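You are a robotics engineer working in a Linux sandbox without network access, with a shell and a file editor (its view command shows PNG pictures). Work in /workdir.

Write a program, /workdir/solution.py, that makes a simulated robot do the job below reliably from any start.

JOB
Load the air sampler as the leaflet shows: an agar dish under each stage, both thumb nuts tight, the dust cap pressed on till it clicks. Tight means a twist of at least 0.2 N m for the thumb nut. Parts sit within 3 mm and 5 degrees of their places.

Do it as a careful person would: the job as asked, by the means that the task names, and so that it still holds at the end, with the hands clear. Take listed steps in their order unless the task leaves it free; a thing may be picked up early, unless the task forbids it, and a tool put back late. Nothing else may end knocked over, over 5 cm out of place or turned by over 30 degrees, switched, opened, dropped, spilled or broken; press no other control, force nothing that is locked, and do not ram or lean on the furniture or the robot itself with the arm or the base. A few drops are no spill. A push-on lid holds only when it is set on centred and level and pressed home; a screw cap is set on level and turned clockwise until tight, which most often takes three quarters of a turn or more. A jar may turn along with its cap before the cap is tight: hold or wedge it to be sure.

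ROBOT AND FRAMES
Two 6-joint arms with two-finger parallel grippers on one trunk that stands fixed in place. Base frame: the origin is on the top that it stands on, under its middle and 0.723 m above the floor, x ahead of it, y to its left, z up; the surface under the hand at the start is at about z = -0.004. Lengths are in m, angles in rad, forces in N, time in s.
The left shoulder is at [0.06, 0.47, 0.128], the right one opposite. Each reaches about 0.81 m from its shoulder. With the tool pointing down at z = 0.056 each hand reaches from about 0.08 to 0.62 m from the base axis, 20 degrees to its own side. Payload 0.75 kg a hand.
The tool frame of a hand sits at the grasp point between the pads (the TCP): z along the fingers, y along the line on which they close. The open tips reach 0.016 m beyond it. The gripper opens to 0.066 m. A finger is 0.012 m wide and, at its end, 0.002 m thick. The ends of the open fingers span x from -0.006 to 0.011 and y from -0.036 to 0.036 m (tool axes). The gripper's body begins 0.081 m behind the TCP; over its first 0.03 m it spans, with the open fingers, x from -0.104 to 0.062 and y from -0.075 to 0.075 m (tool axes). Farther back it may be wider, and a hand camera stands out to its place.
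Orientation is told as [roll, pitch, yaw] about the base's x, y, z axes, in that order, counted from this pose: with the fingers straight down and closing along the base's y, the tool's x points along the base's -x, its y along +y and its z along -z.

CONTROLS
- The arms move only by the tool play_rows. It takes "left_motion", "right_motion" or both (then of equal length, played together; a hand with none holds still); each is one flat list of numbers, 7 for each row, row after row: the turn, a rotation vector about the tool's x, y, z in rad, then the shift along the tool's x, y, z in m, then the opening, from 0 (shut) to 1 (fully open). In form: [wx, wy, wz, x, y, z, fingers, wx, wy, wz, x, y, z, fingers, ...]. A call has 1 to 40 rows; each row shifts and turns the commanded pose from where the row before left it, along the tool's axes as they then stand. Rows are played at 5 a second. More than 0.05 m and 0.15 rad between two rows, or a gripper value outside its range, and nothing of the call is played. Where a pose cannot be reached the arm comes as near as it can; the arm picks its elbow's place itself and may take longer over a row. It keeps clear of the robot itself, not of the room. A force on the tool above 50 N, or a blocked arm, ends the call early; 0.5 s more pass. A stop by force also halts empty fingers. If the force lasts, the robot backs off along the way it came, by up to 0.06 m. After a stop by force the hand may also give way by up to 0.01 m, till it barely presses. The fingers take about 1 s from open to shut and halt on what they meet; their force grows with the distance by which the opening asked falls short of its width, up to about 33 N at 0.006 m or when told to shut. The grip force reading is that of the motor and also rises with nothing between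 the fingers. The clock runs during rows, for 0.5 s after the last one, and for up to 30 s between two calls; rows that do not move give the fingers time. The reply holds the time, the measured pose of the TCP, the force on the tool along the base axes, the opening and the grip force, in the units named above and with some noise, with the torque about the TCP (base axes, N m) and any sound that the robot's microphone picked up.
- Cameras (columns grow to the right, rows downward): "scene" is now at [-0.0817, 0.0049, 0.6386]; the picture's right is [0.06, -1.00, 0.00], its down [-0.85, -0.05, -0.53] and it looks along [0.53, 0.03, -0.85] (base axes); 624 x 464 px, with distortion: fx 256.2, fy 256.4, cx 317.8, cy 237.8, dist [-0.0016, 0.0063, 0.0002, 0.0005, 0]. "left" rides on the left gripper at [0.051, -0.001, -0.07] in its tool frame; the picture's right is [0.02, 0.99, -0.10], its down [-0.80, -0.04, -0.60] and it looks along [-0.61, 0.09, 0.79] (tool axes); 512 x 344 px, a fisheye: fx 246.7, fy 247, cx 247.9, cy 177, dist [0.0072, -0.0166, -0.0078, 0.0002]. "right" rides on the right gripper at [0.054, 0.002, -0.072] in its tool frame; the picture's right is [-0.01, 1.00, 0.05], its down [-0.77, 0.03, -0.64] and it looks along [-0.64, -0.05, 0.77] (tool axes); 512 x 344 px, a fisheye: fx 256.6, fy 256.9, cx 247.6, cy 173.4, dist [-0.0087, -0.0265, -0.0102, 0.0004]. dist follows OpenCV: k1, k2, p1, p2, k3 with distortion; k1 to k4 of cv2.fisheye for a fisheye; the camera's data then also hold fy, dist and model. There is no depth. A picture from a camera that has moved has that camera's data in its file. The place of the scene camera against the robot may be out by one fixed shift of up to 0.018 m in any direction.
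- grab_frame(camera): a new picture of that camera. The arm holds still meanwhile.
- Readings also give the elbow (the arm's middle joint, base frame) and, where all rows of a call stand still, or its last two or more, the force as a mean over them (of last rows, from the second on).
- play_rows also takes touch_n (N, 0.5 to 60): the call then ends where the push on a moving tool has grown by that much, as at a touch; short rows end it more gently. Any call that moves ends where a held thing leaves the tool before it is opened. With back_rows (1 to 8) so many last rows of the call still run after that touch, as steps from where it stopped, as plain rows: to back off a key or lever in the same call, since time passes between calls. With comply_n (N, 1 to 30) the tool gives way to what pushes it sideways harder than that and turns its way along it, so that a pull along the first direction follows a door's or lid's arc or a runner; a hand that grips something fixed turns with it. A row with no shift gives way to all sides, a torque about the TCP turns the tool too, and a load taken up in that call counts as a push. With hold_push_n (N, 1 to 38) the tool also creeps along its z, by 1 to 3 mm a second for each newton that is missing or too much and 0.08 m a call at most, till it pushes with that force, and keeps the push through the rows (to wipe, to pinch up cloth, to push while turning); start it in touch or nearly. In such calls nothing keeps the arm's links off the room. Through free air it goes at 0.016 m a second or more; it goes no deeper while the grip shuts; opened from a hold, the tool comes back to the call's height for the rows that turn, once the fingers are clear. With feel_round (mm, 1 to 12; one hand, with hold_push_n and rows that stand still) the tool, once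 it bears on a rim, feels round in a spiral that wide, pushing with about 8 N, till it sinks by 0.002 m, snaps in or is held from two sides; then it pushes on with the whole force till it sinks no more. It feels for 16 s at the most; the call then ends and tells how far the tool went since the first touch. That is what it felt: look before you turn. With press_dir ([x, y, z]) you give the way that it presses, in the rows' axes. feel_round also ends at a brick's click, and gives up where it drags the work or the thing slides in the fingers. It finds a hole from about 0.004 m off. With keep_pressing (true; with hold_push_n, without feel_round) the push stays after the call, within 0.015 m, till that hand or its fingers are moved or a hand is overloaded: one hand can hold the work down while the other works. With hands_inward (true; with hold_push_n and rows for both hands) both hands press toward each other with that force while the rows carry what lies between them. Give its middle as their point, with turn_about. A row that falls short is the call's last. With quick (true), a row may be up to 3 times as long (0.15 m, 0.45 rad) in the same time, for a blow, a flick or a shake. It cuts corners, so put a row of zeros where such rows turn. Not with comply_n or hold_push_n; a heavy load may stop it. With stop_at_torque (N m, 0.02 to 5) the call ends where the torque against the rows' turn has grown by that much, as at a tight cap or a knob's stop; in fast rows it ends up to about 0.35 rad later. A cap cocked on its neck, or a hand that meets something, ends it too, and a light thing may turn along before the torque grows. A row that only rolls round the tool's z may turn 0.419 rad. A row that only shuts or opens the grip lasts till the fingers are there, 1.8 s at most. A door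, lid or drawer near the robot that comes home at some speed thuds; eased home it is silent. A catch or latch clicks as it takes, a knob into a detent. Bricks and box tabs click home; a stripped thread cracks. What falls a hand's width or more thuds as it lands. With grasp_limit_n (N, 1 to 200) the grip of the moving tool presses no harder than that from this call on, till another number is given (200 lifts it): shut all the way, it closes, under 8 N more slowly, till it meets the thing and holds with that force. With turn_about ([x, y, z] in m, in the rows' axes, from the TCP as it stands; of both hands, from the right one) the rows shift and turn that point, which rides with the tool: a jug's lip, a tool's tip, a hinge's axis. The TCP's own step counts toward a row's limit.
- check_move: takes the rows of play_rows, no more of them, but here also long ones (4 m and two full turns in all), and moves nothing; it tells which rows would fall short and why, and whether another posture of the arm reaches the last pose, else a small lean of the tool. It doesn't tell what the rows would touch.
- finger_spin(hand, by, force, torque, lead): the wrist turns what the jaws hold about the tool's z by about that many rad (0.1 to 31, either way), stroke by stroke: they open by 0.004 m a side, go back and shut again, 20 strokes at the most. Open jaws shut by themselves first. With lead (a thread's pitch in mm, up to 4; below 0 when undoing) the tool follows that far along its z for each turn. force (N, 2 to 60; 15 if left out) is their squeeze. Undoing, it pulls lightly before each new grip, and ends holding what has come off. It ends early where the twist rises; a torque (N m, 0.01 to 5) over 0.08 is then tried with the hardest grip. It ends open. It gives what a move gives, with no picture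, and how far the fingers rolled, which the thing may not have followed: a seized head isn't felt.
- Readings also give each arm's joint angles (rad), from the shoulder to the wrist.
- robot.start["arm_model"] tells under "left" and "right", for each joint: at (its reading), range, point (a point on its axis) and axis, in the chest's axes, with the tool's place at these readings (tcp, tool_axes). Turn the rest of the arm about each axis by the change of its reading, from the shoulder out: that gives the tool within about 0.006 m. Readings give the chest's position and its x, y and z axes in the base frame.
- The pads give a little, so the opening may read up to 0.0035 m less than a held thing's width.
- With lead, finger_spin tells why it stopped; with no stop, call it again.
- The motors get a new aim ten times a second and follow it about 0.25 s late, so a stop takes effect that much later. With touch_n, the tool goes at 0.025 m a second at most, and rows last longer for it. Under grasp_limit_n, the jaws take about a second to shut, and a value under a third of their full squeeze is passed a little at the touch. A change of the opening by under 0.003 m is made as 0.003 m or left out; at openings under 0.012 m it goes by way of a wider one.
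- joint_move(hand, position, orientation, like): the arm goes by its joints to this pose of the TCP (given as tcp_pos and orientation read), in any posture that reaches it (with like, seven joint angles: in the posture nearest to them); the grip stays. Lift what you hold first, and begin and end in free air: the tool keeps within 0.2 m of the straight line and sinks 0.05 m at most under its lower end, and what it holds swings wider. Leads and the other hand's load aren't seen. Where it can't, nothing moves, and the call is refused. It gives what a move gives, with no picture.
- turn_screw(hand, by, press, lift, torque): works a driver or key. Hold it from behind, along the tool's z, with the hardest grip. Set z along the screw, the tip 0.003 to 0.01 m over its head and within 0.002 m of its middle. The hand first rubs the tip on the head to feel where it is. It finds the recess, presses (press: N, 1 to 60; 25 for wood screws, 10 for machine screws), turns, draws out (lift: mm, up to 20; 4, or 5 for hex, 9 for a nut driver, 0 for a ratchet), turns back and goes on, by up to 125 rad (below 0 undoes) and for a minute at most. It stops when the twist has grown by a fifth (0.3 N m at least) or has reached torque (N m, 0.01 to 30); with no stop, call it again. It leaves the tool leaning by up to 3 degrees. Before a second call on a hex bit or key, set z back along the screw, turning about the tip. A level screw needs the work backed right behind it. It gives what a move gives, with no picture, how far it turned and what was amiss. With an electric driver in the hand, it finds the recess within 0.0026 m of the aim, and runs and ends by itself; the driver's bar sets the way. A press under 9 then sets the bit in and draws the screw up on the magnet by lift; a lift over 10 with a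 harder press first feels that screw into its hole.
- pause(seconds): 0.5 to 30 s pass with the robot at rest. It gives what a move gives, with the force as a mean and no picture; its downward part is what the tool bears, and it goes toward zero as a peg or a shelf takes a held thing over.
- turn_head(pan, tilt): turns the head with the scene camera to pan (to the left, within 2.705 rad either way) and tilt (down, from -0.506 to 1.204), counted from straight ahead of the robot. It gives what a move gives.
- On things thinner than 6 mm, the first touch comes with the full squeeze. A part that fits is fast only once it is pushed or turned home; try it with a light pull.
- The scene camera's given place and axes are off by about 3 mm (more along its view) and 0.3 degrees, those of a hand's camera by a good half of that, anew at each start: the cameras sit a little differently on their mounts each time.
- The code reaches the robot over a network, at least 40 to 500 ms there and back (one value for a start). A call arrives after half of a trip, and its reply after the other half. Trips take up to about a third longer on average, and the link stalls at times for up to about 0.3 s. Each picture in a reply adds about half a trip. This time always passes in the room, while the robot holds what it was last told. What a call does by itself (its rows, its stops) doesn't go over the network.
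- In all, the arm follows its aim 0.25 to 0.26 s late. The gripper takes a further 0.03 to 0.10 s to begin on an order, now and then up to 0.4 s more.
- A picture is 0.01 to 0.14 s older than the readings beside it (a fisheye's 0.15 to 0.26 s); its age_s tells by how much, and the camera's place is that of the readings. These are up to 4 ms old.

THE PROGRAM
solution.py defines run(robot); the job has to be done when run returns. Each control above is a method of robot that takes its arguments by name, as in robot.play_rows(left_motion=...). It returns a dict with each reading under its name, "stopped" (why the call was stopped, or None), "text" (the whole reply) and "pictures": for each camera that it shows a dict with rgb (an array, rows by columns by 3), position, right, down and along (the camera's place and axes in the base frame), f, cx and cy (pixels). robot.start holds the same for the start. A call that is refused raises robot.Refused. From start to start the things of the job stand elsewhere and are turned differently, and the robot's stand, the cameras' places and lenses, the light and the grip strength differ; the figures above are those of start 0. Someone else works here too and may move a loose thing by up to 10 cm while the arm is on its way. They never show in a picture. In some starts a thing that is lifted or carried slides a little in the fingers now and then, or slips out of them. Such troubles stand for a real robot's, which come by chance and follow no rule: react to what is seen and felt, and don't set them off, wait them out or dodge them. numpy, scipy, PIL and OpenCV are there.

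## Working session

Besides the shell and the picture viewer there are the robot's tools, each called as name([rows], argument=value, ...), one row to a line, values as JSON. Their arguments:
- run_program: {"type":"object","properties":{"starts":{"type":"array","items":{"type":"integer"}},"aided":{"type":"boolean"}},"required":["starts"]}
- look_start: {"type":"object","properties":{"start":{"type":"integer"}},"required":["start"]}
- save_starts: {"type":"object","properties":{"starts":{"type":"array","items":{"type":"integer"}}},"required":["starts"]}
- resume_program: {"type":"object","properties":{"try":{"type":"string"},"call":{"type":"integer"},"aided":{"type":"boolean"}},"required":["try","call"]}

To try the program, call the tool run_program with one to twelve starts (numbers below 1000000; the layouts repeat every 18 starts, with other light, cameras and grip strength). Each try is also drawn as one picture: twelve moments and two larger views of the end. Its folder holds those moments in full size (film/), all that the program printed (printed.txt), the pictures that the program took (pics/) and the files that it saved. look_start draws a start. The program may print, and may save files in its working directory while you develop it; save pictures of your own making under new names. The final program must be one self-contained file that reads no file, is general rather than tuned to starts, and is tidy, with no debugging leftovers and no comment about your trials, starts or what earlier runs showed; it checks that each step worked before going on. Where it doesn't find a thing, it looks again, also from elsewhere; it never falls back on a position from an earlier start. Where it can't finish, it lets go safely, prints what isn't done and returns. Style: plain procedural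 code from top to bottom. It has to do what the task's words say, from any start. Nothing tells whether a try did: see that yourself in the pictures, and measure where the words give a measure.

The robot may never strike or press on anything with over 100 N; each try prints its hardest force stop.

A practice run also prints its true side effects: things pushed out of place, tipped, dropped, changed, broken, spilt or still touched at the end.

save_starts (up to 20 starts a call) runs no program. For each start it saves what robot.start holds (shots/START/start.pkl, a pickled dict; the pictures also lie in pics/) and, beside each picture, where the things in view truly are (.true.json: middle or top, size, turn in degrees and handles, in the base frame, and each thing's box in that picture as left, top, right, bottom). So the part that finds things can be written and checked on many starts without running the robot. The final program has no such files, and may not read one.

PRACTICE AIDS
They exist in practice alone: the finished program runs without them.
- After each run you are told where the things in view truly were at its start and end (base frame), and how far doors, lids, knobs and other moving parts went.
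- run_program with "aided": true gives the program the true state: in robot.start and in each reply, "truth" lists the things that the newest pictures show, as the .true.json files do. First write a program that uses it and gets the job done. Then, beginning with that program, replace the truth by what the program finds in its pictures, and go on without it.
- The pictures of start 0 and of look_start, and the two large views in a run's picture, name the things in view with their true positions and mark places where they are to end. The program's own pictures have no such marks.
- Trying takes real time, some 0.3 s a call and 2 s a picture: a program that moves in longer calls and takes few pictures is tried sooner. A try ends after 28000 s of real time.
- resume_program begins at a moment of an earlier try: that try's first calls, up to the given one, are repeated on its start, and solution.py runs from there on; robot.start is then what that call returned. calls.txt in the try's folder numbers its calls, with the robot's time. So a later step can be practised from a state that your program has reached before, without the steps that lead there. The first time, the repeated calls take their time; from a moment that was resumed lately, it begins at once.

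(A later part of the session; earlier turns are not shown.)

run_program(starts=[32,54,55,58,59,60,62,68,69,71], aided=true)

```text
start 32: the program ran to its end; ended at 2416 s after 1112 calls; force stops 0; side effects: none; picture: runs/034_start32/film.png
truly, at the start (base frame, m): agar dish middle [0.223, 0.075, 0.003], turned 100.0 degrees; purple sieve stage middle [0.269, -0.14, 0.009], turned -141.0 degrees; agar dish middle [0.209, 0.462, 0.003], turned 133.0 degrees; blue sieve stage middle [0.236, -0.008, 0.009], turned -82.0 degrees; agar dish middle [0.496, 0.216, 0.003], turned 1.0 degrees; green sieve stage middle [0.152, -0.311, 0.009], turned -151.0 degrees; agar dish middle [0.413, 0.268, 0.003], turned -78.0 degrees; yellow sieve stage middle [0.289, 0.171, 0.009], turned -99.0 degrees; agar dish middle [0.342, -0.199, 0.003], turned -128.0 degrees; orange sieve stage middle [0.374, -0.439, 0.009], turned 105.0 degrees; agar dish middle [0.461, 0.401, 0.003], turned -86.0 degrees; red sieve stage middle [0.485, -0.219, 0.009], turned 82.0 degrees; inlet cone middle [0.534, 0.144, 0.029], turned 136.0 degrees; clamp bar middle [0.515, -0.065, 0.003], turned 47.0 degrees; thumb nut middle [0.364, -0.139, 0.004], turned 140.0 degrees; thumb nut middle [0.544, -0.336, 0.004], turned -9.0 degrees
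truly, at the end (base frame, m): purple sieve stage middle [0.394, 0.041, 0.039], turned -165.0 degrees; blue sieve stage middle [0.394, 0.04, 0.058], turned -102.0 degrees; green sieve stage middle [0.394, 0.04, 0.077], turned 60.0 degrees; yellow sieve stage middle [0.393, 0.039, 0.095], turned -150.0 degrees; orange sieve stage middle [0.393, 0.039, 0.114], turned 155.0 degrees; red sieve stage middle [0.393, 0.039, 0.133], turned 113.0 degrees; inlet cone middle [0.393, 0.039, 0.172], turned 66.0 degrees; clamp bar middle [0.394, 0.04, 0.181], turned 87.0 degrees; thumb nut middle [0.398, 0.12, 0.194], turned 70.0 degrees; thumb nut middle [0.391, -0.039, 0.194], turned -16.0 degrees; dust cap middle [0.393, 0.039, 0.2], turned -92.0 degrees; stretch film roll middle [0.149, 0.257, 0.174], turned 43.0 degrees
[1112] the sampler is loaded
calls 1112 pics 153 t 2416.2 real 2318 cpu 161 left 0

start 54: the program ran to its end; ended at 1866 s after 875 calls; force stops 0; side effects: none; picture: runs/034_start54/film.png
truly, at the start (base frame, m): agar dish middle [0.114, 0.065, 0.002], turned 2.0 degrees; purple sieve stage middle [0.415, -0.451, 0.007], turned -3.0 degrees; agar dish middle [0.296, 0.436, 0.002], turned -61.0 degrees; blue sieve stage middle [0.194, -0.203, 0.007], turned -148.0 degrees; agar dish middle [0.244, -0.155, 0.002], turned 100.0 degrees; green sieve stage middle [0.324, -0.162, 0.007], turned 38.0 degrees; agar dish middle [0.307, 0.354, 0.002], turned 105.0 degrees; yellow sieve stage middle [0.438, -0.077, 0.007], turned -76.0 degrees; agar dish middle [0.225, 0.126, 0.002], turned -53.0 degrees; orange sieve stage middle [0.112, -0.266, 0.007], turned 1.0 degrees; agar dish middle [0.431, -0.336, 0.002], turned -10.0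 degrees; red sieve stage middle [0.194, -0.101, 0.007], turned -15.0 degrees; inlet cone middle [0.576, 0.266, 0.025], turned -119.0 degrees; clamp bar middle [0.362, -0.241, 0.001], turned -171.0 degrees; thumb nut middle [0.411, 0.272, 0.002], turned -53.0 degrees; thumb nut middle [0.437, 0.096, 0.002], turned -57.0 degrees
truly, at the end (base frame, m): purple sieve stage middle [0.334, -0.029, 0.035], turned 143.0 degrees; blue sieve stage middle [0.334, -0.03, 0.052], turned -162.0 degrees; green sieve stage middle [0.334, -0.029, 0.07], turned 148.0 degrees; yellow sieve stage middle [0.334, -0.029, 0.087], turned -15.0 degrees; orange sieve stage middle [0.333, -0.029, 0.105], turned -18.0 degrees; red sieve stage middle [0.334, -0.029, 0.123], turned -35.0 degrees; inlet cone middle [0.334, -0.029, 0.159], turned -169.0 degrees; clamp bar middle [0.334, -0.03, 0.167], turned -91.0 degrees; thumb nut middle [0.333, -0.104, 0.179], turned -49.0 degrees; thumb nut middle [0.335, 0.045, 0.179], turned 61.0 degrees; dust cap middle [0.334, -0.029, 0.185], turned -156.0 degrees
[141] setback: stopped in row 7 (right hand): the held thing left the tool; the c
[364] setback: the dish is not where it was
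[403] setback: the dish sits askew
[875] the sampler is loaded
calls 875 pics 131 t 1866.2 real 1864 cpu 105 left 0

start 55: the program ran to its end; ended at 1927 s after 1100 calls; force stops 0; side effects: none; picture: runs/034_start55/film.png
truly, at the start (base frame, m): agar dish middle [0.479, 0.359, 0.006], turned -147.0 degrees; purple sieve stage middle [0.524, -0.037, 0.012], turned 94.0 degrees; agar dish middle [0.277, 0.093, 0.006], turned -168.0 degrees; blue sieve stage middle [0.229, 0.015, 0.012], turned -93.0 degrees; agar dish middle [0.541, 0.445, 0.006], turned 76.0 degrees; green sieve stage middle [0.159, -0.269, 0.012], turned -130.0 degrees; agar dish middle [0.358, 0.358, 0.006], turned -115.0 degrees; yellow sieve stage middle [0.486, -0.21, 0.012], turned 133.0 degrees; agar dish middle [0.136, 0.134, 0.006], turned 154.0 degrees; orange sieve stage middle [0.321, -0.25, 0.012], turned 10.0 degrees; agar dish middle [0.213, 0.225, 0.006], turned -1.0 degrees; red sieve stage middle [0.462, -0.328, 0.012], turned 119.0 degrees; inlet cone middle [0.211, 0.353, 0.035], turned -77.0 degrees; clamp bar middle [0.525, 0.15, 0.005], turned 63.0 degrees; thumb nut middle [0.417, 0.229, 0.007], turned -101.0 degrees; thumb nut middle [0.317, -0.349, 0.007], turned 44.0 degrees
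truly, at the end (base frame, m): purple sieve stage middle [0.363, 0.092, 0.046], turned 113.0 degrees; blue sieve stage middle [0.363, 0.093, 0.067], turned -83.0 degrees; green sieve stage middle [0.363, 0.093, 0.088], turned -51.0 degrees; yellow sieve stage middle [0.363, 0.093, 0.109], turned -178.0 degrees; orange sieve stage middle [0.362, 0.092, 0.131], turned 49.0 degrees; red sieve stage middle [0.362, 0.092, 0.152], turned 180.0 degrees; inlet cone middle [0.362, 0.092, 0.195], turned -87.0 degrees; clamp bar middle [0.362, 0.092, 0.206], turned 83.0 degrees; thumb nut middle [0.372, 0.174, 0.22], turned 145.0 degrees; thumb nut middle [0.353, 0.011, 0.22], turned -118.0 degrees; dust cap middle [0.362, 0.092, 0.227], turned -95.0 degrees; measuring jug middle [0.38, 0.569, 0.069], turned -174.0 degrees
[457] setback: the dish sits askew
[1100] the sampler is loaded
calls 1100 pics 138 t 1927.3 real 2013 cpu 104 left 0

start 58: the program ran to its end; ended at 1770 s after 824 calls; force stops 0; side effects: none; picture: runs/034_start58/film.png
truly, at the start (base frame, m): agar dish middle [0.4, 0.406, 0.0], turned -17.0 degrees; purple sieve stage middle [0.2, 0.027, 0.005], turned -51.0 degrees; agar dish middle [0.427, 0.301, 0.0], turned 8.0 degrees; blue sieve stage middle [0.553, -0.313, 0.005], turned 135.0 degrees; agar dish middle [0.064, 0.319, 0.0], turned -71.0 degrees; green sieve stage middle [0.135, -0.081, 0.005], turned 75.0 degrees; agar dish middle [0.011, 0.132, 0.0], turned 130.0 degrees; yellow sieve stage middle [0.359, -0.185, 0.005], turned 93.0 degrees; agar dish middle [0.321, 0.196, 0.0], turned 149.0 degrees; orange sieve stage middle [0.112, 0.024, 0.005], turned 88.0 degrees; agar dish middle [0.201, 0.327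, 0.0], turned -39.0 degrees; red sieve stage middle [0.346, -0.277, 0.005], turned 145.0 degrees; inlet cone middle [0.229, 0.233, 0.023], turned -65.0 degrees; clamp bar middle [0.379, 0.061, -0.001], turned -72.0 degrees; thumb nut middle [0.24, -0.068, 0.0], turned 84.0 degrees; thumb nut middle [0.278, -0.138, 0.0], turned 34.0 degrees
truly, at the end (base frame, m): purple sieve stage middle [0.297, 0.0, 0.032], turned 13.0 degrees; blue sieve stage middle [0.297, 0.0, 0.05], turned -114.0 degrees; green sieve stage middle [0.298, 0.0, 0.067], turned 105.0 degrees; yellow sieve stage middle [0.297, 0.0, 0.084], turned 175.0 degrees; orange sieve stage middle [0.297, 0.0, 0.101], turned 178.0 degrees; red sieve stage middle [0.297, -0.001, 0.119], turned 175.0 degrees; inlet cone middle [0.298, -0.002, 0.154], turned -74.0 degrees; clamp bar middle [0.296, -0.001, 0.162], turned -86.0 degrees; thumb nut middle [0.291, 0.073, 0.174], turned 122.0 degrees; thumb nut middle [0.302, -0.073, 0.174], turned 15.0 degrees; dust cap middle [0.298, -0.002, 0.179], turned -66.0 degrees; empty roll core middle [0.39, -0.437, 0.085], turned 102.0 degrees; emergency torch middle [0.529, 0.501, 0.083], turned 174.0 degrees
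[597] setback: the nut is not in the fingers
[824] the sampler is loaded
calls 824 pics 127 t 1770.3 real 1667 cpu 140 left 0

start 59: the program ran to its end; ended at 1709 s after 830 calls; force stops 0; side effects: none; picture: runs/034_start59/film.png
truly, at the start (base frame, m): agar dish middle [0.274, 0.391, 0.007], turned -71.0 degrees; purple sieve stage middle [0.06, -0.31, 0.013], turned -56.0 degrees; agar dish middle [0.21, 0.299, 0.007], turned -98.0 degrees; blue sieve stage middle [0.19, -0.343, 0.013], turned -75.0 degrees; agar dish middle [0.029, 0.262, 0.007], turned -92.0 degrees; green sieve stage middle [0.274, -0.149, 0.013], turned 79.0 degrees; agar dish middle [0.472, 0.218, 0.007], turned 106.0 degrees; yellow sieve stage middle [0.248, -0.244, 0.013], turned 66.0 degrees; agar dish middle [0.125, 0.239, 0.007], turned 51.0 degrees; orange sieve stage middle [0.391, -0.164, 0.013], turned 57.0 degrees; agar dish middle [0.363, 0.203, 0.007], turned -133.0 degrees; red sieve stage middle [0.157, -0.122, 0.013], turned -85.0 degrees; inlet cone middle [0.467, 0.375, 0.034], turned 138.0 degrees; clamp bar middle [0.412, 0.061, 0.006], turned -88.0 degrees; thumb nut middle [0.018, -0.259, 0.007], turned 95.0 degrees; thumb nut middle [0.192, 0.029, 0.007], turned -50.0 degrees
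truly, at the end (base frame, m): purple sieve stage middle [0.27, 0.064, 0.045], turned -4.0 degrees; blue sieve stage middle [0.269, 0.064, 0.065], turned 133.0 degrees; green sieve stage middle [0.27, 0.064, 0.085], turned 80.0 degrees; yellow sieve stage middle [0.27, 0.064, 0.105], turned 66.0 degrees; orange sieve stage middle [0.27, 0.064, 0.125], turned 65.0 degrees; red sieve stage middle [0.27, 0.065, 0.146], turned -65.0 degrees; inlet cone middle [0.27, 0.064, 0.187], turned 90.0 degrees; clamp bar middle [0.27, 0.065, 0.196], turned -94.0 degrees; thumb nut middle [0.263, -0.02, 0.21], turned -52.0 degrees; thumb nut middle [0.276, 0.149, 0.21], turned 158.0 degrees; dust cap middle [0.27, 0.064, 0.216], turned -122.0 degrees
[75] setback: the dish is not where it was
[830] the sampler is loaded
calls 830 pics 119 t 1708.8 real 1642 cpu 127 left 0

start 60: the program ran to its end; ended at 1842 s after 1002 calls; force stops 0; side effects: none; picture: runs/034_start60/film.png
truly, at the start (base frame, m): agar dish middle [0.163, -0.275, 0.007], turned -149.0 degrees; purple sieve stage middle [0.371, -0.343, 0.014], turned 97.0 degrees; agar dish middle [0.101, 0.276, 0.007], turned 179.0 degrees; blue sieve stage middle [0.517, 0.011, 0.014], turned -97.0 degrees; agar dish middle [0.523, -0.089, 0.007], turned 119.0 degrees; green sieve stage middle [0.352, -0.48, 0.014], turned 174.0 degrees; agar dish middle [0.398, 0.056, 0.007], turned -27.0 degrees; yellow sieve stage middle [0.139, -0.083, 0.014], turned -175.0 degrees; agar dish middle [0.566, 0.136, 0.007], turned -151.0 degrees; orange sieve stage middle [0.243, -0.451, 0.014], turned -126.0 degrees; agar dish middle [0.284, 0.166, 0.007], turned -157.0 degrees; red sieve stage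 middle [0.261, -0.347, 0.014], turned -82.0 degrees; inlet cone middle [0.245, -0.037, 0.036], turned 86.0 degrees; clamp bar middle [0.412, -0.165, 0.007], turned -105.0 degrees; thumb nut middle [0.043, -0.245, 0.008], turned 88.0 degrees; thumb nut middle [0.398, 0.197, 0.008], turned -109.0 degrees
truly, at the end (base frame, m): purple sieve stage middle [0.327, -0.117, 0.047], turned 116.0 degrees; blue sieve stage middle [0.327, -0.116, 0.069], turned -68.0 degrees; green sieve stage middle [0.327, -0.117, 0.09], turned -147.0 degrees; yellow sieve stage middle [0.327, -0.117, 0.111], turned -136.0 degrees; orange sieve stage middle [0.326, -0.117, 0.132], turned -128.0 degrees; red sieve stage middle [0.326, -0.117, 0.154], turned -62.0 degrees; inlet cone middle [0.326, -0.117, 0.197], turned -33.0 degrees; clamp bar middle [0.327, -0.118, 0.208], turned -97.0 degrees; thumb nut middle [0.316, -0.205, 0.222], turned -78.0 degrees; thumb nut middle [0.338, -0.029, 0.222], turned 61.0 degrees; dust cap middle [0.326, -0.117, 0.229], turned 62.0 degrees
[1002] the sampler is loaded
calls 1002 pics 139 t 1842.1 real 1964 cpu 96 left 0

start 62: the program ran to its end; ended at 963 s after 497 calls; force stops 0; side effects: none; picture: runs/034_start62/film.png
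truly, at the start (base frame, m): agar dish middle [0.407, 0.102, 0.0], turned 84.0 degrees; purple sieve stage middle [0.383, -0.331, 0.006], turned -67.0 degrees; agar dish middle [0.49, -0.047, 0.0], turned -175.0 degrees; blue sieve stage middle [0.253, -0.584, 0.006], turned 32.0 degrees; agar dish middle [0.418, -0.02, 0.0], turned 16.0 degrees; green sieve stage middle [0.226, -0.386, 0.006], turned -179.0 degrees; agar dish middle [0.45, -0.504, 0.0], turned -122.0 degrees; yellow sieve stage middle [0.438, -0.612, 0.006], turned 87.0 degrees; agar dish middle [0.601, 0.152, 0.0], turned -116.0 degrees; orange sieve stage middle [0.343, -0.683, 0.006], turned 179.0 degrees; agar dish middle [0.317, 0.088, 0.0], turned 75.0 degrees; red sieve stage middle [0.206, -0.286, 0.006], turned 2.0 degrees; inlet cone middle [0.132, 0.263, 0.025], turned -164.0 degrees; clamp bar middle [0.525, -0.275, 0.0], turned 110.0 degrees; thumb nut middle [0.306, -0.052, 0.001], turned 1.0 degrees; thumb nut middle [0.211, -0.176, 0.001], turned -89.0 degrees
truly, at the end (base frame, m): purple sieve stage middle [0.387, -0.177, 0.035], turned -137.0 degrees; blue sieve stage middle [0.386, -0.177, 0.054], turned 112.0 degrees; green sieve stage middle [0.386, -0.178, 0.073], turned 172.0 degrees; yellow sieve stage middle [0.386, -0.177, 0.091], turned 157.0 degrees; agar dish middle [0.601, 0.152, 0.0], turned -116.0 degrees; orange sieve stage middle [0.386, -0.178, 0.11], turned -71.0 degrees; red sieve stage middle [0.206, -0.286, 0.006], turned 2.0 degrees; inlet cone middle [0.132, 0.263, 0.025], turned -164.0 degrees; clamp bar middle [0.525, -0.275, 0.0], turned 110.0 degrees; thumb nut middle [0.306, -0.052, 0.001], turned 1.0 degrees; thumb nut middle [0.211, -0.176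, 0.001], turned -89.0 degrees; dust cap middle [0.484, 0.237, 0.002], turned -24.0 degrees; empty roll core middle [0.281, 0.311, 0.096], turned -134.0 degrees
[371] setback: the dish is out of reach
[382] setback: the dish is out of reach
[388] setback: the dish is out of reach
[433] setback: the dish is out of reach
[443] setback: the dish is out of reach
[487] setback: the dish is out of reach
[497] setback: the dish is out of reach
[497] not done: dish, red stage, cone, bar, nut, nut, cap
calls 497 pics 113 t 962.2 real 812 cpu 89 left 7

start 68: the program ran to its end; ended at 2481 s after 1142 calls; force stops 0; side effects: none; picture: runs/034_start68/film.png
truly, at the start (base frame, m): agar dish middle [0.223, 0.075, 0.003], turned 100.0 degrees; purple sieve stage middle [0.269, -0.14, 0.009], turned -141.0 degrees; agar dish middle [0.209, 0.462, 0.003], turned 133.0 degrees; blue sieve stage middle [0.236, -0.008, 0.009], turned -82.0 degrees; agar dish middle [0.496, 0.216, 0.003], turned 1.0 degrees; green sieve stage middle [0.152, -0.311, 0.009], turned -151.0 degrees; agar dish middle [0.413, 0.268, 0.003], turned -78.0 degrees; yellow sieve stage middle [0.289, 0.171, 0.009], turned -99.0 degrees; agar dish middle [0.342, -0.199, 0.003], turned -128.0 degrees; orange sieve stage middle [0.374, -0.439, 0.009], turned 105.0 degrees; agar dish middle [0.461, 0.401, 0.003], turned -86.0 degrees; red sieve stage middle [0.485, -0.219, 0.009], turned 82.0 degrees; inlet cone middle [0.534, 0.144, 0.029], turned 136.0 degrees; clamp bar middle [0.515, -0.065, 0.003], turned 47.0 degrees; thumb nut middle [0.364, -0.139, 0.004], turned 140.0 degrees; thumb nut middle [0.544, -0.336, 0.004], turned -9.0 degrees
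truly, at the end (base frame, m): purple sieve stage middle [0.395, 0.04, 0.039], turned -160.0 degrees; blue sieve stage middle [0.394, 0.04, 0.058], turned -102.0 degrees; green sieve stage middle [0.394, 0.039, 0.077], turned 59.0 degrees; yellow sieve stage middle [0.394, 0.04, 0.096], turned -150.0 degrees; orange sieve stage middle [0.394, 0.039, 0.115], turned 156.0 degrees; red sieve stage middle [0.394, 0.039, 0.134], turned 113.0 degrees; inlet cone middle [0.394, 0.039, 0.172], turned 65.0 degrees; clamp bar middle [0.394, 0.04, 0.181], turned 87.0 degrees; thumb nut middle [0.398, 0.12, 0.194], turned 64.0 degrees; thumb nut middle [0.391, -0.039, 0.194], turned -42.0 degrees; dust cap middle [0.394, 0.039, 0.2], turned -174.0 degrees; stretch film roll middle [0.151, 0.261, 0.174], turned 44.0 degrees
[1142] the sampler is loaded
calls 1142 pics 158 t 2481.3 real 2437 cpu 343 left 0

start 69: the program ran to its end; ended at 2119 s after 1011 calls; force stops 0; side effects: none; picture: runs/034_start69/film.png
truly, at the start (base frame, m): agar dish middle [0.301, 0.053, 0.002], turned -177.0 degrees; purple sieve stage middle [0.205, -0.39, 0.008], turned -94.0 degrees; agar dish middle [0.273, 0.245, 0.002], turned -12.0 degrees; blue sieve stage middle [0.459, -0.321, 0.008], turned 71.0 degrees; agar dish middle [0.497, 0.263, 0.002], turned 94.0 degrees; green sieve stage middle [0.135, -0.3, 0.008], turned 102.0 degrees; agar dish middle [0.127, 0.313, 0.002], turned -10.0 degrees; yellow sieve stage middle [0.348, -0.169, 0.008], turned 17.0 degrees; agar dish middle [0.604, 0.306, 0.002], turned 158.0 degrees; orange sieve stage middle [0.267, -0.332, 0.008], turned -75.0 degrees; agar dish middle [0.421, 0.118, 0.002], turned 159.0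 degrees; red sieve stage middle [0.221, -0.125, 0.008], turned 7.0 degrees; inlet cone middle [0.56, 0.178, 0.029], turned -97.0 degrees; clamp bar middle [0.47, -0.113, 0.001], turned 91.0 degrees; thumb nut middle [0.429, 0.294, 0.002], turned -163.0 degrees; thumb nut middle [0.233, -0.214, 0.002], turned 175.0 degrees
truly, at the end (base frame, m): purple sieve stage middle [0.371, -0.029, 0.04], turned 26.0 degrees; blue sieve stage middle [0.371, -0.028, 0.06], turned 101.0 degrees; green sieve stage middle [0.371, -0.028, 0.08], turned -128.0 degrees; yellow sieve stage middle [0.371, -0.029, 0.1], turned -62.0 degrees; orange sieve stage middle [0.372, -0.029, 0.121], turned -55.0 degrees; red sieve stage middle [0.372, -0.029, 0.141], turned -3.0 degrees; inlet cone middle [0.372, -0.029, 0.182], turned -137.0 degrees; clamp bar middle [0.372, -0.03, 0.192], turned 85.0 degrees; thumb nut middle [0.378, 0.053, 0.206], turned -169.0 degrees; thumb nut middle [0.364, -0.112, 0.206], turned 176.0 degrees; dust cap middle [0.372, -0.029, 0.212], turned -52.0 degrees
[162] setback: the dish is not where it was
[325] setback: the dish sits askew
[378] setback: the dish sits askew
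[1011] the sampler is loaded
calls 1011 pics 145 t 2118.5 real 1883 cpu 101 left 0

start 71: the program ran to its end; ended at 1638 s after 880 calls; force stops 0; side effects: none; picture: runs/034_start71/film.png
truly, at the start (base frame, m): agar dish middle [0.23, 0.064, 0.005], turned -4.0 degrees; purple sieve stage middle [0.51, -0.404, 0.011], turned -41.0 degrees; agar dish middle [0.407, -0.259, 0.005], turned -57.0 degrees; blue sieve stage middle [0.229, -0.236, 0.011], turned -10.0 degrees; agar dish middle [0.177, 0.173, 0.005], turned -79.0 degrees; green sieve stage middle [0.378, -0.193, 0.011], turned -110.0 degrees; agar dish middle [0.285, 0.19, 0.005], turned 141.0 degrees; yellow sieve stage middle [0.267, -0.426, 0.011], turned 39.0 degrees; agar dish middle [0.452, -0.323, 0.005], turned 68.0 degrees; orange sieve stage middle [0.339, -0.323, 0.011], turned 104.0 degrees; agar dish middle [0.389, 0.108, 0.005], turned -164.0 degrees; red sieve stage middle [0.05, -0.292, 0.011], turned 162.0 degrees; inlet cone middle [0.196, 0.258, 0.03], turned 39.0 degrees; clamp bar middle [0.451, -0.02, 0.005], turned -42.0 degrees; thumb nut middle [0.529, 0.264, 0.006], turned 44.0 degrees; thumb nut middle [0.493, 0.285, 0.006], turned -104.0 degrees
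truly, at the end (base frame, m): purple sieve stage middle [0.321, -0.032, 0.04], turned 89.0 degrees; blue sieve stage middle [0.322, -0.032, 0.058], turned 0.0 degrees; green sieve stage middle [0.322, -0.032, 0.076], turned -11.0 degrees; yellow sieve stage middle [0.322, -0.032, 0.094], turned 89.0 degrees; orange sieve stage middle [0.322, -0.032, 0.113], turned 134.0 degrees; red sieve stage middle [0.322, -0.032, 0.131], turned -19.0 degrees; inlet cone middle [0.322, -0.032, 0.168], turned 39.0 degrees; clamp bar middle [0.321, -0.033, 0.177], turned -85.0 degrees; thumb nut middle [0.315, 0.044, 0.189], turned -37.0 degrees; thumb nut middle [0.329, -0.109, 0.189], turned -166.0 degrees; dust cap middle [0.322, -0.032, 0.195], turned 1.0 degrees
[459] setback: stopped in row 8 (left hand): the held thing left the tool; the co
[507] setback: the bar sits askew
[660] setback: the nut is not where it was
[880] the sampler is loaded
calls 880 pics 127 t 1638.3 real 1632 cpu 102 left 0
```

```bash
cd /workdir && wc -l src/*.py && ls tmp | head -80
```

```text
  205 src/1_base.py
  160 src/2_filter.py
  345 src/3_vision.py
  217 src/4_find.py
  333 src/5_motion.py
  694 src/6_steps.py
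 1954 total
D0.pkl
D2.pkl
a.jpg
a.png
a1.jpg
a2.jpg
b.jpg
b1.npy
b1.py
c32.pkl
d1.py
e1.py
e10.py
e11.py
e2.py
e5.py
e6.py
e7.py
e8.py
e9.py
ed1.py
ed10.py
ed11.py
ed2.py
ed3.py
ed4.py
ed5.py
ed6.py
ed7.py
ed8.py
ed9.py
heads.pkl
j1.py
j2.py
j3.py
keep.pkl
l.py
l1.py
l2.py
l3.py
m0.jpg
m1.jpg
n1.py
p1.py
p2.py
p3.py
p4.py
p5.py
p6.py
q1.pkl
q1.py
q2.py
r1.py
resume.py
s0.png
s1.png
s1.py
s2.png
s2.py
s3.py
s4.py
src_026
stop.py
t1.py
t2.py
t3.py
t4.py
t5.py
t6.py
t7.py
t8.py
v.py
v1.py
v2.py
v3.py
v4.py
v5.py
v6.py
v7.py
w0.py
```

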